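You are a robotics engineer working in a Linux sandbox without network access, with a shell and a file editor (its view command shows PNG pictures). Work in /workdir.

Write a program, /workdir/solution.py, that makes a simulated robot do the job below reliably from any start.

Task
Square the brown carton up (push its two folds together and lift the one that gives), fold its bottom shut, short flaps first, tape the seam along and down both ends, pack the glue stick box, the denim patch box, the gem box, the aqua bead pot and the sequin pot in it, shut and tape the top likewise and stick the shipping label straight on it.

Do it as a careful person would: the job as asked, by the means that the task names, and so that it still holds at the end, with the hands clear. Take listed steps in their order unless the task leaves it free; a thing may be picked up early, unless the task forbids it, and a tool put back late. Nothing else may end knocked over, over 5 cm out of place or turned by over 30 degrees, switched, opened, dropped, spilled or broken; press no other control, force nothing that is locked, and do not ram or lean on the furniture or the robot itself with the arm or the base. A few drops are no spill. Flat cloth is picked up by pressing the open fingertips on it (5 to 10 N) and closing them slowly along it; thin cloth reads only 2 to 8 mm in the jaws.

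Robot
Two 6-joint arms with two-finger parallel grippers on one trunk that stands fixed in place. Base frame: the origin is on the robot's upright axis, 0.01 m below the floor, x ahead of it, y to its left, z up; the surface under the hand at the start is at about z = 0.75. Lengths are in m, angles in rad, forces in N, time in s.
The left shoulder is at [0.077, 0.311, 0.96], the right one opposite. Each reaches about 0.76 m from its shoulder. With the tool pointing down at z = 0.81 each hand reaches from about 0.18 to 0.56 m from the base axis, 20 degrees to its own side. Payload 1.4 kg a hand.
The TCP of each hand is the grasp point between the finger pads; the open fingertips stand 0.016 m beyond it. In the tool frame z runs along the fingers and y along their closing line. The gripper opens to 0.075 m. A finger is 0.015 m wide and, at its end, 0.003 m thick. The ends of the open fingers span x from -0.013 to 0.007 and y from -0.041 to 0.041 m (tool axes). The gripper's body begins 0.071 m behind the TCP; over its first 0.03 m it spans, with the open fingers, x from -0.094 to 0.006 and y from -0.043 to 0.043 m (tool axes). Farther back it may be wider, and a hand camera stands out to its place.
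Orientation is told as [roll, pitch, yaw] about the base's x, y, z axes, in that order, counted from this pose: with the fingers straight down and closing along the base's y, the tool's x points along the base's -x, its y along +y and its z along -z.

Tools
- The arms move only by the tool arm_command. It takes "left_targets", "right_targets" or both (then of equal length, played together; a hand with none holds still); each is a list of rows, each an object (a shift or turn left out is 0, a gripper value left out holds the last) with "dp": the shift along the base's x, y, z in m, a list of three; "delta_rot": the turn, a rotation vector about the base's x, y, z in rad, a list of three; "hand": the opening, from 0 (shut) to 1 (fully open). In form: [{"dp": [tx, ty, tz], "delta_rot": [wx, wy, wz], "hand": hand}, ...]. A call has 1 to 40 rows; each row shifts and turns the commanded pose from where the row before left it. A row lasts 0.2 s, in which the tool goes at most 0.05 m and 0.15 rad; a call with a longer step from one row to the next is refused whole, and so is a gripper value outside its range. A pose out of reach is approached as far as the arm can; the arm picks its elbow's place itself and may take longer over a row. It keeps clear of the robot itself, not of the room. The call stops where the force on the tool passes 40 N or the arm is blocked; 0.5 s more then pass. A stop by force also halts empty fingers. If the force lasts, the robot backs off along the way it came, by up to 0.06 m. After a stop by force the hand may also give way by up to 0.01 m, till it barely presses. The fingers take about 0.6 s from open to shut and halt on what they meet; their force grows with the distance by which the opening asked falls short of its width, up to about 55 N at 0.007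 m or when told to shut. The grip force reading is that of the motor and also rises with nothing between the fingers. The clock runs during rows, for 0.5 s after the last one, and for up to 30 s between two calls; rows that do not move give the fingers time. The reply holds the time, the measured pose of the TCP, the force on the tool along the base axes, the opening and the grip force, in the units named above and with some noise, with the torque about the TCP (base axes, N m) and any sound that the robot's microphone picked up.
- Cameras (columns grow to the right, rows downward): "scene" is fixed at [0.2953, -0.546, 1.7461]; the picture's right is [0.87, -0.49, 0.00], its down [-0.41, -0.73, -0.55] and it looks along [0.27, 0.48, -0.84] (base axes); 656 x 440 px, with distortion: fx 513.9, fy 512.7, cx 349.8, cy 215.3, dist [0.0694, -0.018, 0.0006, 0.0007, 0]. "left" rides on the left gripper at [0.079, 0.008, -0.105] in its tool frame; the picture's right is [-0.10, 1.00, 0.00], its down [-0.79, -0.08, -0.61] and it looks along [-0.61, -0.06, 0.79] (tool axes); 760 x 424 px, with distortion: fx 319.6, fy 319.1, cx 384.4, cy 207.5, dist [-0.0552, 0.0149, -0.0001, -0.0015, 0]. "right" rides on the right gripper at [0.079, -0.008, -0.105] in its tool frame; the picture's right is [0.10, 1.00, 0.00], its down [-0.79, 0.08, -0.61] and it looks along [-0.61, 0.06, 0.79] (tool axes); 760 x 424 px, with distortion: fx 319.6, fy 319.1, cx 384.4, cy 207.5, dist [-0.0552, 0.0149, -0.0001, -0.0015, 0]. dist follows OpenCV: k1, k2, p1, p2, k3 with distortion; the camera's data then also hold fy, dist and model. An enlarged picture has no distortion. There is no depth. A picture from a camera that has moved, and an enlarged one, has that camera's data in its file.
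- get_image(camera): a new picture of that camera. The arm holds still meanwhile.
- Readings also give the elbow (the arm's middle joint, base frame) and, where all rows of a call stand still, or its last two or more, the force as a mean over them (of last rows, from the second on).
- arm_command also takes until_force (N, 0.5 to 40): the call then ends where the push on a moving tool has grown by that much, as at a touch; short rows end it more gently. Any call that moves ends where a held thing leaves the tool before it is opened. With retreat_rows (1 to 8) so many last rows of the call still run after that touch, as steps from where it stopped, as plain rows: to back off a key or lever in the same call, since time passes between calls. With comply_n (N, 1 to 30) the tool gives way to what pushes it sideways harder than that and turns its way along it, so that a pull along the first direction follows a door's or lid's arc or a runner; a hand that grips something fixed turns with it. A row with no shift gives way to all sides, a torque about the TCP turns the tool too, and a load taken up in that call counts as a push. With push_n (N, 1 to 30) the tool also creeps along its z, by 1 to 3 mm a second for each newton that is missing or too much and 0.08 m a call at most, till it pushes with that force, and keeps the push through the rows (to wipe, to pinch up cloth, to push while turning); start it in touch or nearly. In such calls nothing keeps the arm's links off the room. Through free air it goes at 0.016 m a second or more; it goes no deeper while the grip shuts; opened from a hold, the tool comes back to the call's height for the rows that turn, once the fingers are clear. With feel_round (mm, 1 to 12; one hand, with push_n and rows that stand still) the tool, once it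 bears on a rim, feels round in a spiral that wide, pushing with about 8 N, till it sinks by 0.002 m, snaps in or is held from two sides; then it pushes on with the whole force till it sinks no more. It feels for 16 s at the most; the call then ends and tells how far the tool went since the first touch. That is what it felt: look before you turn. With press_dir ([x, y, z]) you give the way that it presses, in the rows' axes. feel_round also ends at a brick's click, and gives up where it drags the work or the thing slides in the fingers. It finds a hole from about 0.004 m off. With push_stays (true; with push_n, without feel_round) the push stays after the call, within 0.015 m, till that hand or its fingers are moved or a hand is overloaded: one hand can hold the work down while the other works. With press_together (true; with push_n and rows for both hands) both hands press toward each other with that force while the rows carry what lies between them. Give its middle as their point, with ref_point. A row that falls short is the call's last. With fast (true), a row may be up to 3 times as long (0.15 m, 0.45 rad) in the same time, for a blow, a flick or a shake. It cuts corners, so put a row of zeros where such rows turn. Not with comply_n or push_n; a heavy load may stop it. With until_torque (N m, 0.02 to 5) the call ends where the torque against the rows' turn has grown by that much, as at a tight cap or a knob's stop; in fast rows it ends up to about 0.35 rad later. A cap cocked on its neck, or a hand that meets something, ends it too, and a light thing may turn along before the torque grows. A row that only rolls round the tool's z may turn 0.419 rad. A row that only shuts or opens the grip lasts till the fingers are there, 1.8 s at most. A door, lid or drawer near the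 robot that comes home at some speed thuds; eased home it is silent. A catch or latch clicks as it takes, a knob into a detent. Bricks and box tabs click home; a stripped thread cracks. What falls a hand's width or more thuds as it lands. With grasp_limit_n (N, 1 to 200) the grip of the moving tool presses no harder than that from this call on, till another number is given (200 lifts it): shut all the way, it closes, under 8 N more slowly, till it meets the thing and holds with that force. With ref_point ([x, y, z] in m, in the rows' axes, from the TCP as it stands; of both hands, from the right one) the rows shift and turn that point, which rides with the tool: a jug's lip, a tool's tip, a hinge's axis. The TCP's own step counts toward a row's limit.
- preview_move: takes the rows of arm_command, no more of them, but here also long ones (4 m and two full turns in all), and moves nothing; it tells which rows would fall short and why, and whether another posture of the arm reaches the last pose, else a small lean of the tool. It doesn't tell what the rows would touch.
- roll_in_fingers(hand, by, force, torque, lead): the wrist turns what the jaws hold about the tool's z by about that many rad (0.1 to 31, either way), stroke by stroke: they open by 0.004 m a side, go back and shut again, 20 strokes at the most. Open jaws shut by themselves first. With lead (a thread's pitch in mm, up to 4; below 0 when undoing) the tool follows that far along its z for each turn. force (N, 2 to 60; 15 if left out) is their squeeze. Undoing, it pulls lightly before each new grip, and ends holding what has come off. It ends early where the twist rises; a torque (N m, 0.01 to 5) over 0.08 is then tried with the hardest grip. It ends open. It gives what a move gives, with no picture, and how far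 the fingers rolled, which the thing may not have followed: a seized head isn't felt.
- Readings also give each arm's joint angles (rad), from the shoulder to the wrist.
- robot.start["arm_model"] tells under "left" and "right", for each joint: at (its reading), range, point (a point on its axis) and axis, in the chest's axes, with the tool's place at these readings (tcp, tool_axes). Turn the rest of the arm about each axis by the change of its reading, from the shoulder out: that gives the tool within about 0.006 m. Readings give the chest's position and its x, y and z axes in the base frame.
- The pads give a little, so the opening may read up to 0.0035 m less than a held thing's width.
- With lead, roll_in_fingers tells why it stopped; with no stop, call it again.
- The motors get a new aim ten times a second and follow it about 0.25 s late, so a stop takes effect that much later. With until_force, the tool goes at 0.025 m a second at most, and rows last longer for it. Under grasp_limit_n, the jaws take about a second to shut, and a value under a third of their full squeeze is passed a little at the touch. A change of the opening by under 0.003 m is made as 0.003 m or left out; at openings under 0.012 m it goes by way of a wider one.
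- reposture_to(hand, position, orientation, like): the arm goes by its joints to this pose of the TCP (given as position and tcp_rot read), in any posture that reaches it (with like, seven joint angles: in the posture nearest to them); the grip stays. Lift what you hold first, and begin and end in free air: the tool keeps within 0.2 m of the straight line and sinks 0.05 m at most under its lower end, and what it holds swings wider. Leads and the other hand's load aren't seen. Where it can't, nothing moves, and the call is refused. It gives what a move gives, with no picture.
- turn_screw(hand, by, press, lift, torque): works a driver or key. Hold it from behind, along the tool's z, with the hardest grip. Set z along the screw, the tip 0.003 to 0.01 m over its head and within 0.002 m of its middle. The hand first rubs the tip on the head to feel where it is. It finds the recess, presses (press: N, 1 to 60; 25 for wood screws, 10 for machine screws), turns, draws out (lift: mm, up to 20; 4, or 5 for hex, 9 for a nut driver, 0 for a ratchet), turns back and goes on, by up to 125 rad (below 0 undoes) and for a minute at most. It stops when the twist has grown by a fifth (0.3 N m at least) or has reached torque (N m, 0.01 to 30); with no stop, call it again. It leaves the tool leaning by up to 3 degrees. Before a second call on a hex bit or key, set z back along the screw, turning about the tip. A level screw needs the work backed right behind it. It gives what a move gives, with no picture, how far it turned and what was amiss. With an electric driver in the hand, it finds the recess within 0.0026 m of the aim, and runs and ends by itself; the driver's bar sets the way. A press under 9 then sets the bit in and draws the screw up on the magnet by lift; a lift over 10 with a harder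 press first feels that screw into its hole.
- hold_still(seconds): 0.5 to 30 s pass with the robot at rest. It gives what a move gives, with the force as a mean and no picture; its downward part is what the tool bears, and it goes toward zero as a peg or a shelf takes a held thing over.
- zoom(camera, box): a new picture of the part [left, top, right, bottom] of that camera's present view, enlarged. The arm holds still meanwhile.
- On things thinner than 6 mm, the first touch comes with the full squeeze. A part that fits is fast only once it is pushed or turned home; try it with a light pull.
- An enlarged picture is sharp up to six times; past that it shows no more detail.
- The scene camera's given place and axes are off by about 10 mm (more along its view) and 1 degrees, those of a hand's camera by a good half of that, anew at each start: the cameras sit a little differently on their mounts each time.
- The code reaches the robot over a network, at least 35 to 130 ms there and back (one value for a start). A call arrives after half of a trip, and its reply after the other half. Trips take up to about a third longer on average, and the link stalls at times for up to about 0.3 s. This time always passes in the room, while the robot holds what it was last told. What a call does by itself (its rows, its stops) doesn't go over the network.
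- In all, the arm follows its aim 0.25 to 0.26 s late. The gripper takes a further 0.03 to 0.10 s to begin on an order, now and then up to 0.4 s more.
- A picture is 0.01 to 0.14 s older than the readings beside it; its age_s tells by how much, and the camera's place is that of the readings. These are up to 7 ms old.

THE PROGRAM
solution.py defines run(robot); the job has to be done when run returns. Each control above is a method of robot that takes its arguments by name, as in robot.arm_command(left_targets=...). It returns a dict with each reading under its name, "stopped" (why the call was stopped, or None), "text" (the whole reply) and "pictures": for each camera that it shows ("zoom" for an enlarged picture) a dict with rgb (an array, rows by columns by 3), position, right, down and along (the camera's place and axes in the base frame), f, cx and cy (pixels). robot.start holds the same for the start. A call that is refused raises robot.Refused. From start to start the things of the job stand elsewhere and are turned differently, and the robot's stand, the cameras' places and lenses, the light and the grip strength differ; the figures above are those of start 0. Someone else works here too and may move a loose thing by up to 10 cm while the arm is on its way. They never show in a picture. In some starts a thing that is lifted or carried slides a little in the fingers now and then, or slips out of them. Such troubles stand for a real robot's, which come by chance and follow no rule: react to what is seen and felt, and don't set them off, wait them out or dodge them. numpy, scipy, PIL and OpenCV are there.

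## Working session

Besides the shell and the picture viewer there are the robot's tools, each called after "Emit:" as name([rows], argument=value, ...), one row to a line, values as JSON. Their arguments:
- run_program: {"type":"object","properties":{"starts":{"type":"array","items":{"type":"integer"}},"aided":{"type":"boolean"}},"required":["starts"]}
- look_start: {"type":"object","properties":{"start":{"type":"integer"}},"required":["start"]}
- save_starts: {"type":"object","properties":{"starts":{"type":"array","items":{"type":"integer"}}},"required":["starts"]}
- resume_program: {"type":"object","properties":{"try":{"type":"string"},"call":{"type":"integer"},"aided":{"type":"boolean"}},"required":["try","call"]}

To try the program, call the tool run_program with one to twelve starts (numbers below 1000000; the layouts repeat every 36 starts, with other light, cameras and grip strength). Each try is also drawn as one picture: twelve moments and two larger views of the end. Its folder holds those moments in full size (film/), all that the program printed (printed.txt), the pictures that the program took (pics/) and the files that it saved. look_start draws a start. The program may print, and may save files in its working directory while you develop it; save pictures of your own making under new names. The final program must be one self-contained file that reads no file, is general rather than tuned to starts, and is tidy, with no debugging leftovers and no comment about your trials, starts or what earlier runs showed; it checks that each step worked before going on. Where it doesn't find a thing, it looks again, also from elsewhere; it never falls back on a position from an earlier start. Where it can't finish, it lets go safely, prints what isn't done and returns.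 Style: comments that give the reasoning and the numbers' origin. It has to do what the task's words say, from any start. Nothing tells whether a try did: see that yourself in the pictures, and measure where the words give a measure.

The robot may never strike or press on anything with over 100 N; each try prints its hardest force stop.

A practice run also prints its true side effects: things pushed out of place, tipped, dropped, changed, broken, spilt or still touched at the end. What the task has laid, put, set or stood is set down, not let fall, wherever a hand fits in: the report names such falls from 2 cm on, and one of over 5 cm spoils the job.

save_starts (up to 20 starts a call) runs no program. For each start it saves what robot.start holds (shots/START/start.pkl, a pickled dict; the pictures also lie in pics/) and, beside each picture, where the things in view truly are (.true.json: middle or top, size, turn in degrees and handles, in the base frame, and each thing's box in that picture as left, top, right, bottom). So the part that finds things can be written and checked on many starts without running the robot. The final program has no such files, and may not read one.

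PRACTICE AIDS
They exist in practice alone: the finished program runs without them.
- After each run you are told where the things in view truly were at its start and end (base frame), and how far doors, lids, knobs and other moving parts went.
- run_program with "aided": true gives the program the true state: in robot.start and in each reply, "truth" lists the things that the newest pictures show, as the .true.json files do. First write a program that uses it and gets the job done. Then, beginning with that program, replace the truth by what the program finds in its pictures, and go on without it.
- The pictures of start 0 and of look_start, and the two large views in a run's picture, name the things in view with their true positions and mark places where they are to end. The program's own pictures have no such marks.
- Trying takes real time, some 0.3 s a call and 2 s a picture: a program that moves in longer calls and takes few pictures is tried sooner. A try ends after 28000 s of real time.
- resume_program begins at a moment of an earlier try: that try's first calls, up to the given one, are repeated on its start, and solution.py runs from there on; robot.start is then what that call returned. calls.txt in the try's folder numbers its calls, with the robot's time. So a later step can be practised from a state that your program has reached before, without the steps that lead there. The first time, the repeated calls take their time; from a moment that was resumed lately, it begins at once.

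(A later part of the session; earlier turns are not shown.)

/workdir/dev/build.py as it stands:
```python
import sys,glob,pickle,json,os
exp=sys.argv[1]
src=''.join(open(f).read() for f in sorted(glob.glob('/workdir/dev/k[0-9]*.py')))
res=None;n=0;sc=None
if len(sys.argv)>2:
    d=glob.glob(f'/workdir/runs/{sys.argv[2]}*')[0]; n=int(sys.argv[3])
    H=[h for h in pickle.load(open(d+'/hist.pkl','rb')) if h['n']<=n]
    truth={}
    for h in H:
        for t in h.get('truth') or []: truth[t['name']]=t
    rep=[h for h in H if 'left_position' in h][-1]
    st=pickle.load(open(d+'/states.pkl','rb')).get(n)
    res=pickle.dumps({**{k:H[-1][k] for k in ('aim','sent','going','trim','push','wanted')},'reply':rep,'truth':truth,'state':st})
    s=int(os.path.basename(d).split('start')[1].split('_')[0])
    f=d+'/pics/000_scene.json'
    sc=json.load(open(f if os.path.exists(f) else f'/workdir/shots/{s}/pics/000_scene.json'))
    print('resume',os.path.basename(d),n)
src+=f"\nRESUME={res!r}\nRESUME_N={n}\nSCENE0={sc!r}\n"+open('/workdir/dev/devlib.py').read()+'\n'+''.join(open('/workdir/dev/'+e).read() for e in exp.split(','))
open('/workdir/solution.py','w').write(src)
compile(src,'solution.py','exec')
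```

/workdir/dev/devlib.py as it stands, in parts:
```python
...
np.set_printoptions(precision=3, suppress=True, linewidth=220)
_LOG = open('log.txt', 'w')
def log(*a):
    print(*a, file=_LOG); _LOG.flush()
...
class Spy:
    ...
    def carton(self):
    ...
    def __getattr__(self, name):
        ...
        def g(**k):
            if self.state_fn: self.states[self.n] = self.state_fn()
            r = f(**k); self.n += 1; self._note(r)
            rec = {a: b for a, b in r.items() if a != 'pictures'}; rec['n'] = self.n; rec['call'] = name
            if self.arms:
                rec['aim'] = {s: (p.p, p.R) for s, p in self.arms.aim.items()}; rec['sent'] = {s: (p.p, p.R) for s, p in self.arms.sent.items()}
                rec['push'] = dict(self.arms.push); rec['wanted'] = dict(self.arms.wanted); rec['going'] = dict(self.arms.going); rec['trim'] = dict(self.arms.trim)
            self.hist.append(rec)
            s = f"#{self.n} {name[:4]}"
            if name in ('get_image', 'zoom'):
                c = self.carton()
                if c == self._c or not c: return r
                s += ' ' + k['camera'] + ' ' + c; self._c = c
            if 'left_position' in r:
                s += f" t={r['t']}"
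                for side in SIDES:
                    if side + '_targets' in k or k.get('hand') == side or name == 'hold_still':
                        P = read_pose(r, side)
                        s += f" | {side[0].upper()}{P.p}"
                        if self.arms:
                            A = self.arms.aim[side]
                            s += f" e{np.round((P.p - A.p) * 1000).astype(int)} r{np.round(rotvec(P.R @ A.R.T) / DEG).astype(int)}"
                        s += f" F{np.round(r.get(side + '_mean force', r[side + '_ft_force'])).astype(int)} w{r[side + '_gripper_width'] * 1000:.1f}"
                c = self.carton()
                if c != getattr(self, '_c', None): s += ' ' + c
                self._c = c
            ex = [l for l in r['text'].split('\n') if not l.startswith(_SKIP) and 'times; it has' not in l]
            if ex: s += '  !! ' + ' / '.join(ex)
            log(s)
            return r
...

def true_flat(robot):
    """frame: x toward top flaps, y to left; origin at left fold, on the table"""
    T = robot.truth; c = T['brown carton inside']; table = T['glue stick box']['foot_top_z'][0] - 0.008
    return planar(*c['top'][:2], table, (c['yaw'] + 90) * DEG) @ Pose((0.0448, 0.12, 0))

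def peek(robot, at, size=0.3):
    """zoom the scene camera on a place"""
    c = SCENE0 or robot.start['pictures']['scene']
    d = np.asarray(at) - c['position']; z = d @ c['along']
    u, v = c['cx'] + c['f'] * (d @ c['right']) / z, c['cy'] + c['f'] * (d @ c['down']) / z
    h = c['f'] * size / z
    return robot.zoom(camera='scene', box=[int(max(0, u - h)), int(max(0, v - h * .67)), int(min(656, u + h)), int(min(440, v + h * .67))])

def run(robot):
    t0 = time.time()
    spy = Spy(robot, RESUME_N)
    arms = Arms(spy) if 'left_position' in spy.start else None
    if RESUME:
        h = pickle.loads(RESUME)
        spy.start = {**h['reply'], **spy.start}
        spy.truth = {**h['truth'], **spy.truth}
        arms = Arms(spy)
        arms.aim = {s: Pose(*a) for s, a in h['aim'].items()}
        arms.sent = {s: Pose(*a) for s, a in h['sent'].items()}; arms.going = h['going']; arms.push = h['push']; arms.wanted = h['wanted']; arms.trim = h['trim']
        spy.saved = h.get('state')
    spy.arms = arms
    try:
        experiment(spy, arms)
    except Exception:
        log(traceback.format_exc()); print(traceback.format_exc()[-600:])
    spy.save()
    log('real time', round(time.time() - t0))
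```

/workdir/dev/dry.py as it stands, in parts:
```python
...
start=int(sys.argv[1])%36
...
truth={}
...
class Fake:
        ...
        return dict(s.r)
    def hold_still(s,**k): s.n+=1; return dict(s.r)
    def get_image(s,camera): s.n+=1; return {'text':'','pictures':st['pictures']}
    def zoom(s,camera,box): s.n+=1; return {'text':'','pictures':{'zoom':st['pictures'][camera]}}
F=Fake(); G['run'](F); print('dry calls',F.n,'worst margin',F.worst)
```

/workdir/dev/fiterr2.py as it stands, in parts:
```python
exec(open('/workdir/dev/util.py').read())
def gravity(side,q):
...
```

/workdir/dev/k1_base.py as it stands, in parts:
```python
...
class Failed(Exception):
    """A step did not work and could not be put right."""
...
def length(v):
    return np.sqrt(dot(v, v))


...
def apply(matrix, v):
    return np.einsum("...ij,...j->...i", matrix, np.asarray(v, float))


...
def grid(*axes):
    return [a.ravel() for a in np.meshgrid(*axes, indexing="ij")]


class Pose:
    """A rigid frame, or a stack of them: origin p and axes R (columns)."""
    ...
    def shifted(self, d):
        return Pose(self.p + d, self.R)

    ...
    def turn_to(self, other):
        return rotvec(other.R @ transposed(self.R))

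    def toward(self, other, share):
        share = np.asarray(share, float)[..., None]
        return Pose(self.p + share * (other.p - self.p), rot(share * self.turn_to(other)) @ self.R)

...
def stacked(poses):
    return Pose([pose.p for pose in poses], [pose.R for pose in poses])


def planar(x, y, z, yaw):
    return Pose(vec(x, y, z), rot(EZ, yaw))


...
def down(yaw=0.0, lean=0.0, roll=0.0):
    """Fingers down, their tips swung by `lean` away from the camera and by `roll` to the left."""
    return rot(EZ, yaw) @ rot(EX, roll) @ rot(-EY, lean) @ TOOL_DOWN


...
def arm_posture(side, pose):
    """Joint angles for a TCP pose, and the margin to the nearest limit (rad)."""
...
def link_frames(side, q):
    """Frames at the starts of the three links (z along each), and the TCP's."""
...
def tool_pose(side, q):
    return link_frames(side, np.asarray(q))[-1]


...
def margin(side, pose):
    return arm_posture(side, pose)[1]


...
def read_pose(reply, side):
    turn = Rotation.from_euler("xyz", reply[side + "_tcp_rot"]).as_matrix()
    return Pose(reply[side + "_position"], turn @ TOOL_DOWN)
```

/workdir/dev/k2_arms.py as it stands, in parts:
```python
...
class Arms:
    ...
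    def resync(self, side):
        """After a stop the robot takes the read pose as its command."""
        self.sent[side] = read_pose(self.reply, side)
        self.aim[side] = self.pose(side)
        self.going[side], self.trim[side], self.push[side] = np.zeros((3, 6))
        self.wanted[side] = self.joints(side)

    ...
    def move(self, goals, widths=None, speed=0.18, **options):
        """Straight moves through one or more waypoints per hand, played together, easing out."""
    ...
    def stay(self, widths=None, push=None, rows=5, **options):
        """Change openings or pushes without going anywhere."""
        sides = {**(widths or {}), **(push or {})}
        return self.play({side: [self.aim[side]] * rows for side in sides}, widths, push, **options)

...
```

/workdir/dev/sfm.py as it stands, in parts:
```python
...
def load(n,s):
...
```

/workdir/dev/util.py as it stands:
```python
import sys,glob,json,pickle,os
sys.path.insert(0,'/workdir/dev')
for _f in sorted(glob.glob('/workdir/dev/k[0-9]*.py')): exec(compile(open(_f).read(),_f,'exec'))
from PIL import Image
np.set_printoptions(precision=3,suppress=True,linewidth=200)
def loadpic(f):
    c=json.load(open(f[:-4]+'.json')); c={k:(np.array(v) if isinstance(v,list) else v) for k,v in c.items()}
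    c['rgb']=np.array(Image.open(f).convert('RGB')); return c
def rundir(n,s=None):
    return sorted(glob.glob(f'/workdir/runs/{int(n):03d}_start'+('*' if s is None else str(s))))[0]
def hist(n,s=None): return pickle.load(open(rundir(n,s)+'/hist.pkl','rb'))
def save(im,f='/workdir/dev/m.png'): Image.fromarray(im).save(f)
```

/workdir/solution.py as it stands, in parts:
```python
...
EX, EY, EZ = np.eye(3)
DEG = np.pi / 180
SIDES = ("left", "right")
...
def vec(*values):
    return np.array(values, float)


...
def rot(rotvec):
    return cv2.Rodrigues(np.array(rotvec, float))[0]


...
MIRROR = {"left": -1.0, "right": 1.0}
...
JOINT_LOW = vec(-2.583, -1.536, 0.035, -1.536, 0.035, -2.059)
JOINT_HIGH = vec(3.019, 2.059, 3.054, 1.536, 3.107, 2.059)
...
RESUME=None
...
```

```bash
cd /workdir && cat > dev/k3_plan.py <<'EOF'


# ----------------------------------------------------------------------------
# Keeping clear: the arms as balls, everything else as boxes
# ----------------------------------------------------------------------------
TIP = vec(0.001, 0, 0.016)  # middle of the shut fingertips, tool axes
# x, y, z and radius in mm, measured in pictures of one hand taken by the other.
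FINGER_BALLS = np.array([[1, 1, 12, 4], [0, 2, 0, 6], [-11, 1, -2, 5], [-1, 3, -16, 7], [-24, 2, -16, 6],
                         [-4, 7, -33, 11], [-22, 5, -32, 9], [-41, 4, -34, 9], [-62, 6, -46, 9],
                         [-8, 12, -56, 16], [-44, 12, -56, 16], [-80, 12, -57, 16]]) / 1000
HAND_BALLS = np.array([[-18, 26, -76, 18], [-18, -26, -76, 18], [-70, 26, -76, 18], [-70, -26, -76, 18],
                       [-44, 0, -100, 32], [-44, 0, -132, 32], [-44, 0, -166, 36],
                       [83, 0, -123, 29], [45, 0, -120, 12], [12, 0, -115, 12]]) / 1000
LINK_BALLS = [np.array([[0, 0, 140, 50], [0, 0, 205, 50], [0, 0, 264, 62]]) / 1000,
              np.array([[-45, 0, 60, 42], [-32, 0, 115, 40], [-19, 0, 170, 40], [-9, 0, 212, 42]]) / 1000,
              np.array([[0, 0, 0, 48], [-35, 0, 38, 32], [-62, 0, 74, 44]]) / 1000]
AT_TIP = 6  # so many of the first balls make up the fingertips


class Boxes:
    """Oriented boxes: a stack of poses with their half sizes."""

    def __init__(self, pose=Pose(np.zeros((0, 3))), half=np.zeros((0, 3))):
        self.pose = Pose(np.reshape(pose.p, (-1, 3)), np.reshape(pose.R, (-1, 3, 3)))
        self.half = np.reshape(half, (-1, 3))

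    @classmethod
    def spanning(cls, *ranges):
        """From (x0, x1, y0, y1, z0, z1) for each box."""
        ranges = np.reshape(ranges, (-1, 3, 2))
        return cls(Pose(ranges.mean(-1)), np.ptp(ranges, axis=-1) / 2)

    def __add__(self, other):
        pose = Pose(np.vstack([self.pose.p, other.pose.p]), np.vstack([self.pose.R, other.pose.R]))
        return Boxes(pose, np.vstack([self.half, other.half]))

    def __getitem__(self, index):
        return Boxes(self.pose[index], self.half[index])

    def at(self, pose):
        return Boxes(pose @ self.pose, self.half)

    def distance(self, points):
        nearest = np.full(np.shape(points)[:-1], 1.0)
        for centre, turn, half in zip(self.pose.p, self.pose.R, self.half):
            out = np.abs((points - centre) @ turn) - half
            nearest = np.minimum(nearest, length(np.maximum(out, 0)) + np.minimum(out.max(-1), 0))
        return nearest

    def balls(self, size=0.02):
        """Balls that fill the boxes, for things that a hand carries."""
        found = []
        for pose, half in zip(self.pose, self.half):
            radius = np.clip(half.min(), 0.005, size)
            inner = np.maximum(half - radius, 0)
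            points = vec(*grid(*[np.linspace(-h, h, int(np.ceil(h / size - 0.2)) + 1) for h in inner]))
            found.append(np.c_[pose @ (points - points.mean(0)), np.full(len(points), radius)])
        return np.vstack(found)


NO_BALLS = np.zeros((0, 4))
ROBOT_BODY = Boxes.spanning((-0.2, 0.15, -0.4, 0.4, 0.86, 0.9), (-0.1, 0.09, -0.09, 0.09, 0.3, 0.9))


def arm_balls(side, q, opening, load=NO_BALLS):
    """Centres (..., n, 3) and radii of the balls of an arm: fingertips first, then hand, links and load."""
    frames = link_frames(side, q[..., None, :])
    fingers = np.repeat(FINGER_BALLS + (0, opening / 2, 0, 0), 2, 0)
    fingers[1::2, 1] *= -1
    parts = list(zip([frames[3]] + frames[2::-1] + [frames[3]],
                     [np.vstack([fingers, HAND_BALLS])] + LINK_BALLS[::-1] + [load]))
    return (np.concatenate([frame @ balls[:, :3] for frame, balls in parts], -2),
            np.concatenate([balls[:, 3] for _, balls in parts]))


class Space:
    """What one arm has to keep clear of.

    `avoid` is never to be touched. `work` may be touched by the fingertips and the load, and come the
    closer to the hand the nearer it is to the tips. `arm` holds the balls of the other arm.
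    """

    def __init__(self, side, avoid, work=Boxes(), arm=NO_BALLS, opening=0.0, load=NO_BALLS):
        self.side, self.avoid, self.work, self.arm = side, avoid, work, arm
        self.opening, self.load = opening, load

    def spare(self, q):
        """By how much (m) each posture is clearer than it needs to be."""
        centres, radii = arm_balls(self.side, q, self.opening, self.load)
        spare = ((self.avoid + ROBOT_BODY).distance(centres) - radii).min(-1) - 0.012
        own = slice(AT_TIP, len(radii) - len(self.load))
        from_tip = length(centres[..., own, :] - centres[..., :2, :].mean(-2, keepdims=True)) - self.opening / 2
        need = np.clip(0.15 * (from_tip - 0.06), -0.005, 0.012)
        spare = np.minimum(spare, (self.work.distance(centres[..., own, :]) - radii[own] - need).min(-1))
        if len(self.arm):
            squared = dot(centres, centres)[..., None] + dot(self.arm[:, :3], self.arm[:, :3]) - 2 * centres @ self.arm[:, :3].T
            between = np.sqrt(np.abs(squared)) - radii[:, None] - self.arm[:, 3]
            spare = np.minimum(spare, between.min((-1, -2)) - 0.022)
        return spare

    def trouble(self, poses, cutoff=np.inf):
        """0 for poses that are well within reach and clear, about 1 where they only just are, more beyond."""
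        q, room = arm_posture(self.side, poses)
        trouble = (np.maximum(0.25 - room, 0) / 0.16) ** 3
        worth = trouble < cutoff
        trouble[worth] += (np.maximum(0.008 - self.spare(q[worth]), 0) / 0.012) ** 3
        return trouble

    def best(self, strokes, cost=0.0):
        """Index and score of the best among strokes, a (candidates, steps) stack of TCP poses."""
        room = margin(self.side, strokes).min(-1)
        bound = cost + (np.maximum(0.25 - room, 0) / 0.16) ** 3
        cost, order, best = np.broadcast_to(cost, bound.shape), np.argsort(bound), (0, np.inf)
        for first in range(0, len(order), 100):
            batch = order[first:first + 100]
            if bound[batch[0]] >= best[1]:
                break
            scores = cost[batch] + self.trouble(strokes[batch]).max(-1)
            if scores.min() < best[1]:
                best = batch[scores.argmin()], scores.min()
        return best

    def route(self, start, goal, upright=False):
        """A clear way between two poses as a list of poses. `upright` keeps the load from tilting on the way."""
        rng = np.random.default_rng(0)
        ends = np.clip(arm_posture(self.side, stacked([start, goal]))[0], JOINT_LOW, JOINT_HIGH)
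        at_ends = np.minimum(self.spare(ends) - 0.002, 0.006)
        shares = np.linspace(0, 1, 9)[1:, None]
        vias = np.array([ends[0] * (1 - s) + ends[1] * s for s in (1 / 3, 2 / 3)])
        raised = stacked([start, goal])[None].shifted(vec(0, 0, [0.03, 0.06, 0.1, 0.15, 0.2])[:, None])
        tries = np.concatenate([vias[None], arm_posture(self.side, raised)[0]])
        for attempt in range(16):
            tries = np.clip(tries, np.minimum(JOINT_LOW + (0.1, 0.1, 0.5, 0.1, 0.1, 0.1), ends.min(0)),
                            np.maximum(JOINT_HIGH - 0.1, ends.max(0)))
            knots = np.concatenate([np.broadcast_to(ends[:1], (len(tries), 1, 6)), tries,
                                    np.broadcast_to(ends[1:], (len(tries), 1, 6))], 1)
            q = (knots[:, :-1, None] * (1 - shares) + knots[:, 1:, None] * shares).reshape(len(tries), -1, 6)
            poses = tool_pose(self.side, q)
            need = np.minimum(np.minimum(at_ends[0] + 0.15 * length(poses.p - start.p),
                                         at_ends[1] + 0.15 * length(poses.p - goal.p)), 0.012)
            short = np.maximum(need - self.spare(q), 0)
            # The rows give poses, not joints, so the way must not need a second posture for any of them.
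            short += 0.05 * (np.abs(arm_posture(self.side, poses)[0] - q).max(-1) > 0.01)
            if upright:
                up = apply(poses.R, start.R[2])[..., 2]
                short += 0.1 * np.maximum(np.arccos(np.clip(up, -1, 1)) - 0.5, 0)
            score = 300 * (short.max(1) + short.mean(1)) + length(np.diff(knots, axis=1) * (2, 2, 1.5, 1, 1, 0.4)).sum(1)
            pick = score.argmin()
            if short[pick].max() < 0.002 and attempt != 1:
                break
            spread = rng.choice([0.05, 0.15, 0.4], (60, 1, 1))
            noise = rng.normal(size=(60, 2, 6)) * 0.7 + rng.normal(size=(60, 1, 6)) * 0.7
            tries = np.concatenate([tries[pick:pick + 1], tries[pick] + spread * noise])
        if short[pick].max() > 0.014:
            raise Failed(f"the {self.side} hand has no clear way to {np.round(goal.p, 3)}")
        return list(poses[pick][:-1]) + [goal]
EOF
cat > dev/k4_things.py <<'EOF'


# ----------------------------------------------------------------------------
# The things of the job (sizes in m, as measured in the pictures)
# ----------------------------------------------------------------------------
CARD = 0.0037  # thickness of the board
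LONG, SHORT = 0.24, 0.17  # inner lengths of the walls
FLAP = 0.085
HINGE = vec(0.0505, 0.0468, 0.0505, 0.0468)  # from the walls' middle; the short flaps fold in under the long
FRONT_WALL, RIGHT_WALL, BACK_WALL, LEFT_WALL = range(4)
BOTTOM, TOP = 0, 1


class Carton:
    """Four walls that shear as a parallelogram, with a flap at each end of each.

    The frame sits in the middle of the front wall's inner face, which is the wall that the flat carton
    lies on: x points to the top end, y to the left wall and z into the carton. `corner` is the angle
    between front and left wall. `flaps[end][wall]` is 0 in line with the wall and pi/2 when shut.
    """

    def __init__(self, pose, corner=2 * DEG, flaps=np.zeros((2, 4))):
        self.pose, self.corner, self.flaps = pose, corner, np.array(flaps, float)

    def changed(self, pose=None, corner=None, flaps=()):
        other = Carton(self.pose if pose is None else pose, self.corner if corner is None else corner, self.flaps)
        for which, angle in dict(flaps).items():
            other.flaps[which] = angle
        return other

    def walls(self):
        """Frames like the carton's own, in the middle of each wall's inner face."""
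        side = SHORT * vec(0, -np.cos(self.corner), np.sin(self.corner))
        middles = [ZERO, (side - LONG * EY) / 2, side, (side + LONG * EY) / 2]
        return self.pose @ Pose(middles, rot(-EX, vec(0, self.corner, np.pi, np.pi + self.corner)))

    def flap_frames(self):
        """Frames [end][wall] in the middle of each crease: x along the flap, z out of its inner face."""
        end = vec(-1, 1)[:, None]
        turn = rot(EZ, vec(np.pi, 0)[:, None]) @ rot(-EY, self.flaps)
        return self.walls() @ Pose(vec(end * HINGE, 0, -CARD / 2), turn)

    def boxes(self):
        """The four walls, the four bottom flaps and the four top flaps."""
        widths = vec(LONG, SHORT, LONG, SHORT) / 2
        walls = Boxes(self.walls() @ Pose(-CARD / 2 * EZ), vec(HINGE, widths, CARD / 2))
        flaps = Boxes(self.flap_frames() @ Pose(FLAP / 2 * EX), np.tile(vec(FLAP / 2, widths - 0.003, CARD / 2), (2, 1)))
        return walls + flaps

    @property
    def middle(self):
        """The carton's axes, at its centre."""
        return Pose(self.walls().p.mean(0), self.pose.R)


# The tape gun's frame lies on the table under the roll's hub, x along the handle toward the roller.
GUN_SHAPE = Boxes.spanning((-0.189, -0.05, -0.04, -0.014, 0.008, 0.05), (-0.054, 0.054, -0.04, 0.04, 0, 0.058),
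                           (-0.04, 0.04, -0.054, 0.054, 0, 0.058), (0.04, 0.119, -0.07, -0.01, 0, 0.058))
FEEDER_SHAPE = Boxes.spanning((-0.06, 0.06, -0.059, 0.059, 0, 0.076), (-0.085, -0.06, -0.04, 0.04, 0.072, 0.076))
BOARD_SHAPE = Boxes.spanning((-0.15, 0.15, -0.095, 0.095, 0, 0.008))
EOF
python3 - <<'EOF'
s=open('/workdir/dev/devlib.py').read()
a=s.index('def true_flat'); b=s.index('def peek')
s=s[:a]+'''def true_flat(robot):
    """frame: x toward top flaps, y to left; origin at left fold, on the table"""
    c = robot.truth['brown carton inside']
    return planar(*c['top'][:2], robot.table, (c['yaw'] + 90) * DEG) @ Pose((0.0448, 0.12, 0))
WALLN = ('front', 'right', 'back', 'left')
def true_carton(robot, guess=None):
    T = robot.truth
    if guess is None: guess = Carton(true_flat(robot) @ Pose((0, -0.12, CARD)))
    def make(x): return Carton(Pose(guess.pose.p + x[:3], rot(x[3:6]) @ guess.pose.R), guess.corner + x[6], flaps)
    flaps = guess.flaps.copy()
    for e, en in enumerate(('bottom', 'top')):
        for w, wn in enumerate(WALLN):
            if f'brown carton {wn} {en} flap' in robot.seen: flaps[e, w] = T[f'brown carton {wn} {en} flap']['now'] * DEG
    names = ['brown carton'] + [f'brown carton {w} wall' for w in WALLN[1:]] + [f'brown carton {w} {e} flap' for e in ('bottom', 'top') for w in WALLN]
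    def f(x):
        c = make(x); p = c.boxes().pose.p
        r = [p[i] - T[n]['centre'] for i, n in enumerate(names) if n in robot.seen]
        if 'brown carton inside' in robot.seen: r.append(c.pose @ (-0.0448, 0, 0.085) - T['brown carton inside']['top'])
        return np.r_[np.ravel(r), x * 0.002]
    o = least_squares(f, np.zeros(7))
    if np.abs(o.fun).max() > 0.003: log('true_carton residual', np.abs(o.fun).max())
    return make(o.x)
def true_room(robot, skip=()):
    T = robot.truth; z = robot.table; B = Boxes()
    for n, t in T.items():
        if n in skip: continue
        if n.endswith((' box', ' pot')): B += Boxes(planar(*t['centre'], t['yaw'] * DEG), np.array(t['size']) / 2)
        if n == 'shipping label': B += FEEDER_SHAPE.at(planar(*t['centre'][:2], z, (t['yaw'] + 90) * DEG) @ Pose((0.027, 0, 0)))
        if n == 'order board': B += BOARD_SHAPE.at(planar(*t['centre'][:2], z, (t['yaw'] + 90) * DEG))
        if n == 'red tape gun': B += GUN_SHAPE.at(true_gun(robot))
    x = T['shipping label']['centre'][0]
    return B + Boxes.spanning((x + 0.04, x + 0.3, -0.2, 0.3, z, z + 0.27))
def true_gun(robot):
    t = robot.truth['red tape gun']
    return planar(*t['handles'][0][:2], robot.table, t['yaw'] * DEG) @ Pose((0.1235, 0.027, 0))
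def dev_space(robot, A, side, work=Boxes(), avoid=Boxes(), other=None, opening=None, load=NO_BALLS, skip=()):
    o = OTHER[side]; P = A.aim[o][None] if other is None else other
    c, r = arm_balls(o, arm_posture(o, P)[0], A.width[o])
    arm = np.c_[c.reshape(-1, 3), np.tile(r, len(c))]
    table = Boxes.spanning((0.15, 1.2, -1, 1, robot.table - 0.1, robot.table))
    return Space(side, true_room(robot, skip) + avoid, work + table, arm, A.width[side] if opening is None else opening, load)
OFFSETS = {28: {'left': [1.51, 0.02, 0.05, -2.63, 1.3, -3.61], 'right': [-0.57, 0.18, 0.1, -0.55, 1.24, 2.26]}, 35: {'left': [-0.66, 0.1, 0.13, 3.26, 0.83, 0.87], 'right': [-0.1, -0.04, 0.42, 0.59, -3.59, -0.52]}}
'''+s[b:]
s=s.replace("""                        P = read_pose(r, side)
""","""                        P = read_pose(r, side)
                        if self.arms:
                            keep = self.arms.reply; self.arms.reply = r; P = self.arms.pose(side); self.arms.reply = keep
""")
s=s.replace("rec['trim'] = dict(self.arms.trim)","rec['trim'] = dict(self.arms.trim); rec['offset'] = dict(self.arms.offset); rec['width'] = dict(self.arms.width)")
s=s.replace("arms.trim = h['trim']","arms.trim = h['trim']; arms.offset = h['offset']; arms.width = h['width']\n        if h['reply'].get('stopped'): [arms.resync(s) for s in SIDES]")
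s=s.replace("""    spy.arms = arms
""","""    spy.arms = arms
    spy.truth = {**KNOWN, **spy.truth}
    if 'shipping label' in KNOWN: spy.table = TABLE
    if START in OFFSETS and not RESUME and CACHED:
        arms.offset = {s: np.array(OFFSETS[START][s]) * DEG for s in SIDES}; [arms.resync(s) for s in SIDES]
""").replace("_LOG = open","CACHED = True\n_LOG = open")
open('/workdir/dev/devlib.py','w').write(s)
s=open('/workdir/dev/build.py').read()
s=s.replace("if len(sys.argv)>2:\n    d=glob.glob(f'/workdir/runs/{sys.argv[2]}*')[0]; n=int(sys.argv[3])","""START=int(sys.argv[2]); KNOWN={}
for f in glob.glob(f'/workdir/shots/{START%36}/pics/*.true.json'):
    d=json.load(open(f))
    for t in (d if isinstance(d,list) else d.get('things',d)): KNOWN[t['name']]=t
for f in glob.glob(f'/workdir/runs/019_start{START}/hist.pkl'):
    for h in pickle.load(open(f,'rb')):
        for t in h.get('truth') or []: KNOWN[t['name']]=t
TABLE=KNOWN['glue stick box']['foot_top_z'][0]-0.008
if len(sys.argv)>3:
    d=glob.glob(f'/workdir/runs/{int(sys.argv[3]):03d}_start{START}*')[0]; n=int(sys.argv[4])""").replace("'wanted')}","'wanted','offset','width')}").replace("SCENE0={sc!r}\\n","SCENE0={sc!r}\\nSTART={START}\\nKNOWN={KNOWN!r}\\nTABLE={TABLE}\\n")
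open('/workdir/dev/build.py','w').write(s)
EOF
cat > dev/B <<'EOF'
#!/bin/bash
# B exp start   |  B exp start runnumber call
cd /workdir; python3 dev/build.py $1 $2 $3 $4 && python3 dev/dry.py $2
EOF
sed -i "s/^F=Fake(); G\['run'\](F);/F=Fake(); G['run'](F); print(''.join(l for l in open('log.txt') if l.startswith('>')),end='');/" dev/dry.py
cat > dev/e2.py <<'EOF'
import re
def experiment(robot, A):
    rng=np.random.default_rng(2); out=[]
    def probe(side,goal,tag):
        S=dev_space(robot,A,side); a=A.sent[side]; n=40
        P=a.toward(goal,np.linspace(0,1,n+1))
        if margin(side,P).min()<0.03: return False
        q=arm_posture(side,P)[0]; c,r=arm_balls(side,q,A.width[side])
        body=(ROBOT_BODY.distance(c)-r); arm=(length(c[:,:,None]-S.arm[:,:3])-r[:,None]-S.arm[:,3])
        if (body.min() if tag=='body' else arm.min())>-0.035: return False
        rows=[{'dp':(P.p[i+1]-P.p[i]).tolist(),'delta_rot':P[i].turn_to(P[i+1]).tolist()} for i in range(n)]
        t=robot._r.preview_move(**{side+'_targets':rows})['text']
        out.append((tag,side,t,c,r,body,arm.min(2),arm.argmin(2))); return True
    for k in range(4):
        G={s:Pose((0.38,-MIRROR[s]*0.17,0.9),down(rng.uniform(-1,1),rng.uniform(0.1,0.6),rng.uniform(-.4,.4))) for s in SIDES}
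        A.move(G,{s:[0,0.075][k%2] for s in SIDES})
        for tag in('body','arm'):
            n=0
            for _ in range(3000):
                side=SIDES[n%2]
                p=vec(rng.uniform(0.12,0.3),-MIRROR[side]*rng.uniform(0.05,0.45),rng.uniform(0.73,0.9)) if tag=='body' else vec(rng.uniform(0.3,0.5),MIRROR[side]*rng.uniform(0,0.14),rng.uniform(0.82,1))
                n+=probe(side,Pose(p,down(rng.uniform(-1.8,1.8),rng.uniform(-.3,1),rng.uniform(-.9,.9))),tag)
                if n==12: break
    pickle.dump(out,open('probe.pkl','wb'))
EOF
sed -i 's/    def hold_still/    def preview_move(s,**k): return {"text":""}\n    def hold_still/' dev/dry.py; dev/B e2.py 28; python3 -c "
import pickle
for h in pickle.load(open('/workdir/runs/019_start28/hist.pkl','rb')):
    for t in h.get('truth') or []:
        if t['name'] in('red tape gun',): x=t
print(x)"
```

```text
dry calls 4 worst margin (np.float64(0.166), 1, 'left', array([0.234, 0.473, 1.006]))
{'name': 'red tape gun', 'centre': [0.451, -0.377, 0.777], 'size': [0.307, 0.125, 0.058], 'yaw': 5.0, 'tilt': 0, 'foot_top_z': [0.748, 0.806], 'handles': [[0.359, -0.403, 0.777]]}
```

Emit:
run_program(starts=[28], aided=true)

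```text
start 28: the program ran to its end; ended at 22 s after 100 calls; force stops 0; side effects: none; picture: runs/020_start28/film.png
truly, at the start (base frame, m): brown carton middle [0.493, 0.022, 0.75], turned -91.0 degrees; glue stick box middle [0.617, 0.331, 0.768], turned -80.0 degrees; brown carton inside top [0.449, 0.023, 0.836], turned -91.0 degrees; denim patch box middle [0.538, 0.317, 0.767], turned -80.0 degrees; gem box middle [0.458, 0.303, 0.769], turned -80.0 degrees; aqua bead pot middle [0.373, 0.334, 0.775], turned -80.0 degrees; sequin pot middle [0.389, 0.245, 0.775], turned -80.0 degrees; shipping label middle [0.673, -0.267, 0.823], turned -87.0 degrees; brown carton back bottom flap middle [0.396, -0.145, 0.76], turned to 0.0 degrees (shut 90.0, open 0.0); brown carton front bottom flap middle [0.4, 0.024, 0.75], turned to 0.0 degrees (shut 90.0, open 0.0); brown carton right bottom flap middle [0.399, -0.181, 0.753], turned to -0.0 degrees (shut 90.0, open 0.0); brown carton left bottom flap middle [0.404, 0.059, 0.757], turned to 0.0 degrees (shut 90.0, open 0.0); brown carton back wall middle [0.49, -0.147, 0.76], turned to 178.0 degrees (shut 90.0, open 0.0); brown carton right wall middle [0.489, -0.183, 0.753], turned to 2.0 degrees (shut 90.0, open 0.0); brown carton left wall middle [0.494, 0.057, 0.757], turned to 2.0 degrees (shut 90.0, open 0.0); brown carton back top flap middle [0.583, -0.15, 0.76], turned to 0.0 degrees (shut 90.0, open 0.0)
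truly, at the end (base frame, m): brown carton middle [0.493, 0.022, 0.75], turned -91.0 degrees; glue stick box middle [0.617, 0.331, 0.768], turned -80.0 degrees; brown carton inside top [0.449, 0.023, 0.836], turned -91.0 degrees; denim patch box middle [0.538, 0.317, 0.767], turned -80.0 degrees; gem box middle [0.458, 0.303, 0.769], turned -80.0 degrees; aqua bead pot middle [0.373, 0.334, 0.775], turned -80.0 degrees; sequin pot middle [0.389, 0.245, 0.775], turned -80.0 degrees; shipping label middle [0.673, -0.267, 0.823], turned -87.0 degrees; brown carton back bottom flap middle [0.396, -0.145, 0.76], turned to 0.0 degrees (shut 90.0, open 0.0); brown carton right bottom flap middle [0.399, -0.181, 0.753], turned to -0.0 degrees (shut 90.0, open 0.0); brown carton back wall middle [0.49, -0.147, 0.76], turned to 178.0 degrees (shut 90.0, open 0.0); brown carton right wall middle [0.489, -0.183, 0.753], turned to 2.0 degrees (shut 90.0, open 0.0); brown carton left bottom flap middle [0.404, 0.059, 0.757], turned to 0.0 degrees (shut 90.0, open 0.0); brown carton front bottom flap middle [0.4, 0.024, 0.75], turned to 0.0 degrees (shut 90.0, open 0.0); brown carton left wall middle [0.494, 0.057, 0.757], turned to 2.0 degrees (shut 90.0, open 0.0); order board middle [0.499, 0.31, 0.752], turned -80.0 degrees
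truly, parts that move: brown carton back bottom flap turns from 90 (shut) to 0 (open) degrees: 0 at the start, 0 to 0 on the way, 0 at the end; brown carton front bottom flap turns from 90 (shut) to 0 (open) degrees: 0 at the start, 0 to 0 on the way, 0 at the end; brown carton right bottom flap turns from 90 (shut) to 0 (open) degrees: -0 at the start, -0 to -0 on the way, -0 at the end; brown carton left bottom flap turns from 90 (shut) to 0 (open) degrees: 0 at the start, 0 to 0 on the way, 0 at the end; brown carton back wall turns from 90 (shut) to 0 (open) degrees: 178 at the start, 178 to 178 on the way, 178 at the end; brown carton right wall turns from 90 (shut) to 0 (open) degrees: 2 at the start, 2 to 2 on the way, 2 at the end; brown carton left wall turns from 90 (shut) to 0 (open) degrees: 2 at the start, 2 to 2 on the way, 2 at the end; brown carton back top flap turns from 90 (shut) to 0 (open) degrees: 0 at the start, 0 to 0 on the way, 0 at the end
```

```bash
cd /workdir && dev/L; python3 - <<'EOF'
exec(open('/workdir/dev/util.py').read())
import re
O=pickle.load(open(rundir(20)+'/probe.pkl','rb'))
print(O[0][2][:500])
for want in('body','arm'):
  res=[]
  for tag,side,t,c,r,body,arm,who in O:
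    if tag!=want: continue
    m=re.search(r'rows? (\d+)[^:]*: the arm would meet (the \w+)',t)
    D=body if tag=='body' else arm
    if not m: k=np.unravel_index(D.argmin(),D.shape); res.append((round(D.min()*1000),'none',int(k[1]))); continue
    i=int(m.group(1)); j=D[i].argmin()
    res.append((round(D[i,j]*1000),m.group(2)[4:7],int(j),np.round(c[i,j],2).tolist() if tag=='body' else int(who[i,j])))
  print(want,' '.join(str(x).replace(' ','').replace("'",'') for x in sorted(res,key=lambda x:-x[0])))
EOF
```

```text
runs/020_start28
#1 arm_ t=3.2 | L[0.379 0.17  0.898] e[-1  0 -2] r[0 1 0] F[-6  5 -2] w0.0 | R[ 0.378 -0.17   0.898] e[-2  0 -2] r[0 0 0] F[5 3 1] w0.0 C[0.493, 0.022, 0.75] y-91 t0 W=2.0
#2 arm_ t=8.1 | L[0.379 0.17  0.898] e[-1  0 -2] r[0 0 0] F[ 7 -4  0] w74.9 | R[ 0.38  -0.17   0.898] e[ 0  0 -2] r[ 0  0 -1] F[-8 -2 -2] w74.9
#3 arm_ t=13.7 | L[0.381 0.172 0.896] e[ 1  2 -4] r[1 1 0] F[ 0 -1 -2] w0.0 | R[ 0.378 -0.168  0.899] e[-2  2 -1] r[0 0 0] F[6 2 1] w0.0
#4 arm_ t=18.4 | L[0.379 0.17  0.897] e[-1  0 -3] r[0 0 0] F[ 7 -1  0] w74.6 | R[ 0.379 -0.172  0.897] e[-1 -2 -3] r[-1  0  0] F[-8  0 -2] w74.9
real time 33
left hand would fall short: row 27, 28, 29, 30, 31, 32, 33, 34, 35, 36, 37, 38, 39, 40 (row 27: the arm would meet the robot's body; short by 0.006 m and 0.017 rad; no clear posture reaches the last pose from here)
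body (6,rob,31,[0.12,0.23,0.93]) (4,rob,31,[0.13,-0.29,0.93]) (0,rob,31,[0.11,-0.25,0.93]) (-1,rob,31,[0.12,0.32,0.93]) (-5,rob,31,[0.09,-0.24,0.92]) (-6,rob,18,[0.16,-0.03,0.88]) (-6,rob,31,[0.11,0.25,0.92]) (-14,rob,31,[0.1,-0.25,0.92]) (-16,rob,31,[0.16,-0.19,0.91]) (-17,rob,25,[0.15,0.1,0.9]) (-19,rob,31,[0.1,-0.23,0.91]) (-21,rob,31,[0.14,0.26,0.91]) (-22,rob,20,[0.14,0.28,0.89]) (-23,rob,31,[0.07,0.2,0.91]) (-24,rob,31,[0.12,-0.4,0.87]) (-26,rob,31,[0.15,-0.31,0.88]) (-27,rob,31,[0.13,-0.24,0.9]) (-29,rob,31,[0.14,0.31,0.9]) (-30,rob,31,[0.15,0.18,0.88]) (-31,rob,31,[0.15,-0.2,0.88]) (-32,rob,31,[0.15,-0.23,0.87]) (-32,rob,31,[0.14,0.17,0.86]) (-32,rob,31,[0.15,0.33,0.88]) (-34,rob,31,[0.14,0.09,0.87]) (-35,rob,31,[0.1,-0.12,0.89]) (-36,rob,31,[0.06,0.15,0.87]) (-36,rob,31,[0.1,0.13,0.89]) (-36,rob,31,[0.12,0.39,0.89]) (-37,rob,31,[0.14,-0.03,0.87]) (-37,none,31) (-38,rob,31,[0.11,0.14,0.87]) (-38,rob,31,[0.1,-0.35,0.89]) (-39,rob,31,[0.14,0.39,0.88]) (-39,rob,31,[0.1,0.02,0.87]) (-40,rob,31,[0.06,0.14,0.89]) (-40,rob,31,[0.12,-0.05,0.87]) (-41,rob,31,[0.1,-0.2,0.87]) (-41,rob,31,[0.1,-0.1,0.89]) (-42,rob,31,[0.11,0.13,0.87]) (-42,rob,31,[0.12,-0.32,0.89]) (-44,rob,31,[0.12,0.34,0.88]) (-44,rob,31,[0.11,0.2,0.88]) (-44,rob,31,[0.11,-0.39,0.88]) (-45,rob,31,[0.03,0.1,0.88]) (-46,none,31) (-48,rob,31,[0.12,-0.34,0.88]) (-48,rob,31,[0.11,-0.21,0.88]) (-49,rob,31,[0.11,0.38,0.88])
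arm (9,oth,36,26) (1,oth,36,18) (-2,oth,36,22) (-3,oth,36,26) (-4,oth,36,20) (-4,oth,36,22) (-9,oth,36,22) (-9,oth,36,36) (-10,oth,36,22) (-11,oth,36,22) (-12,oth,36,36) (-12,oth,36,22) (-12,oth,36,22) (-13,oth,36,22) (-14,oth,36,36) (-14,oth,36,30) (-14,oth,22,36) (-15,oth,36,22) (-16,oth,23,22) (-16,oth,36,34) (-17,oth,36,36) (-18,oth,27,18) (-19,oth,36,36) (-19,oth,36,36) (-22,oth,36,36) (-22,oth,36,36) (-23,oth,36,34) (-25,oth,31,30) (-25,oth,36,36) (-25,oth,36,36) (-27,oth,36,36) (-28,oth,36,36) (-28,oth,29,31) (-29,oth,36,36) (-30,oth,36,36) (-30,oth,36,29) (-31,oth,36,36) (-33,oth,36,36) (-35,oth,18,31) (-36,none,27) (-36,oth,31,29) (-37,none,22) (-38,none,31) (-38,none,31) (-39,none,23) (-41,oth,28,31) (-45,oth,36,36) (-49,none,28)
```

```bash
cd /workdir && sed -i 's/(-0.2, 0.15, -0.4, 0.4, 0.86, 0.9)/(-0.2, 0.13, -0.4, 0.4, 0.87, 0.9)/; s/between.min((-1, -2)) - 0.022/between.min((-1, -2)) - 0.016/' dev/k3_plan.py && cat >> dev/k3_plan.py <<'EOF'


def tilt(R):
    return np.arccos(np.clip(-R[..., 2, 2], -1, 1))


def overhang(R, toward, up=EZ):
    """By what angle the shut fingers lean out over their tip in a direction. One of their edges slopes by 42 degrees."""
    edges = apply(R[..., None, :, :], [[0, 0.13, -1], [0, -0.13, -1], [-0.9, 0.13, -1], [-0.9, -0.13, -1]])
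    return np.arctan2(dot(edges, toward), dot(edges, up)).max(-1)


# The ways to hold the hand among which a step chooses.
ATTITUDES = down(*grid(np.arange(-165, 181, 15) * DEG, np.arange(-40, 101, 10) * DEG, np.arange(-70, 71, 10) * DEG))
EOF
cat >> dev/devlib.py <<'EOF'

def describe(R):
    return f"z{np.round(R[:,2],2)} cam{np.round(R[:,0],2)}"
def poke(S, points, cost=0.0, att=ATTITUDES, name=''):
    strokes = Pose(np.asarray(points), att[:, None]) @ Pose(-TIP)
    i, sc = S.best(strokes, cost); q, m = arm_posture(S.side, strokes[i])
    log('>', name, S.side, 'score', round(sc, 2), 'margin', m.min().round(2), 'spare', S.spare(q).min().round(3), describe(att[i]))
    return strokes[i]
EOF
cat > dev/e1.py <<'EOF'
def experiment(robot, A):
    L,R=SIDES
    C=true_flat(robot); K=true_carton(robot)
    def F(*f): return C.R@vec(*f)
    def sp(side,**k): return dev_space(robot,A,side,**k)
    ang=vec(0,15,40,70,95)*DEG
    pts=np.vstack([(-0.15,-0.275,0.03),(-0.148,-0.275,0.003),vec(-0.053-0.082*np.cos(ang),-0.275,0.003+0.082*np.sin(ang))])
    hook=poke(sp(R,work=K.boxes(),opening=0),C@pts,((overhang(ATTITUDES,F(1,0,0))+0.1)/0.2)**2+tilt(ATTITUDES)**2-ATTITUDES[:,1,2],name='hook')
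    hold=poke(sp(L,work=K.changed(flaps={(BOTTOM,BACK_WALL):-1.6}).boxes(),opening=0.05,other=hook),C@np.array([(0.03,-0.23,0.05),(0.03,-0.23,0.013)]),(ATTITUDES[:,2,1]/0.05)**2+tilt(ATTITUDES)**2,name='hold')
    A.move({R:sp(R,work=K.boxes()).route(A.aim[R],hook[0])},{R:0})
    A.move({L:sp(L,work=K.boxes()).route(A.aim[L],hold[0])},{L:0.05})
    A.move({L:hold[1],R:hook[1]},speed=0.08)
    A.stay(rows=3,push={L:F(0,0,-14),R:F(0,0,-1)})
    A.move({R:hook[2]},speed=0.03,push={L:F(-3,0,-14),R:F(5,0,-1)})
    robot.zoom(camera=R,box=[280,110,480,222])
    for P,t,fr in zip(hook[3:],ang[1:],(5,4,2,2)):
        A.move({R:P},speed=0.05,push={R:F(fr*np.cos(t)+3*np.sin(t),0,-fr*np.sin(t)+3*np.cos(t))})
    peek(robot,C@(0,-0.2,0.05),0.35)
    A.move({R:hook[-1].shifted(F(-0.09,0,0.02))},speed=0.08,push={R:ZERO,L:F(0,0,-8)})
    robot.hold_still(seconds=3)
    A.move({L:hold[0]},speed=0.08,push={L:ZERO})
    peek(robot,C@(0,-0.2,0.05),0.35)
    C=true_flat(robot); K=true_carton(robot)
    if 'DRY' in globals(): K.flaps[0,2]=-1
    ang=vec(2,10,25,45,70,90,115)*DEG
    swept=Boxes()
    for a in ang: swept+=K.changed(corner=a).boxes()
    pts=np.vstack([(-0.03,-0.425,0.04),(-0.03,-0.423,0.002),vec(-0.03,-0.241-0.165*np.cos(ang)-0.004*np.sin(ang),0.160*np.sin(ang)-0.004)])
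    lift=poke(sp(R,work=K.boxes(),other=A.aim[L].shifted(0.3*EY)[None]),C@pts,((overhang(ATTITUDES,F(0,1,0))+0.4)/0.3)**2+0.3*tilt(ATTITUDES)**2,name='lift')
    A.move({R:sp(R,work=K.boxes()).route(A.aim[R],lift[0])},{L:0})
    pin=poke(sp(L,work=swept,other=lift),C@np.array([(-0.09,-0.195,0.004)]),tilt(ATTITUDES)**2,name='pin')[0]
    pre=pin.shifted(F(-0.04,0,0.03))
    A.move({L:sp(L,avoid=K.boxes()).route(A.aim[L],pre)})
    A.move({L:[pin.shifted(0.01*EZ),pin],R:lift[1]},speed=0.06)
    A.stay(rows=3,push={L:-EZ*12})
    robot.get_image(camera=L)
    A.move({R:lift[2]},speed=0.05,push={R:F(0,4,-1)})
    for P,t,fr in zip(lift[3:],ang[1:],(4,4,3,1,0,0)):
        A.move({R:P},speed=0.08,push={R:F(0,fr*np.cos(t)+3*np.sin(t),-fr*np.sin(t)+3*np.cos(t)),L:F(0,-3,-12)})
        if round(t/DEG) in(25,115): peek(robot,C@(0,-0.2,0.05),0.35)
    A.move({R:lift[-1].shifted(F(0,-0.17,0.03))},speed=0.08,push={R:ZERO,L:-EZ*10})
    peek(robot,C@(0,-0.2,0.05),0.35)
    robot.hold_still(seconds=5);robot.hold_still(seconds=10)
EOF
time dev/B e1.py 28
```

```text
> hook right score -0.17 margin 0.53 spare 0.017 z[ 0.22  0.41 -0.88] cam[ 0.36 -0.88 -0.32]
> hold left score 4.44 margin 0.52 spare -0.011 z[ 0.   -0.77 -0.64] cam[-0.    0.64 -0.77]
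> lift right score 3.58 margin 0.22 spare -0.001 z[ 0.17  0.   -0.98] cam[-0.98  0.   -0.17]
> pin left score 1.37 margin 0.68 spare 0.001 z[ 0.81 -0.34 -0.47] cam[ 0.3   0.94 -0.17]
dry calls 33 worst margin (np.float64(0.151), 2, 'left', array([0.264, 0.505, 1.007]))
real	0m2.289s
user	0m2.429s
sys	0m0.141s
```

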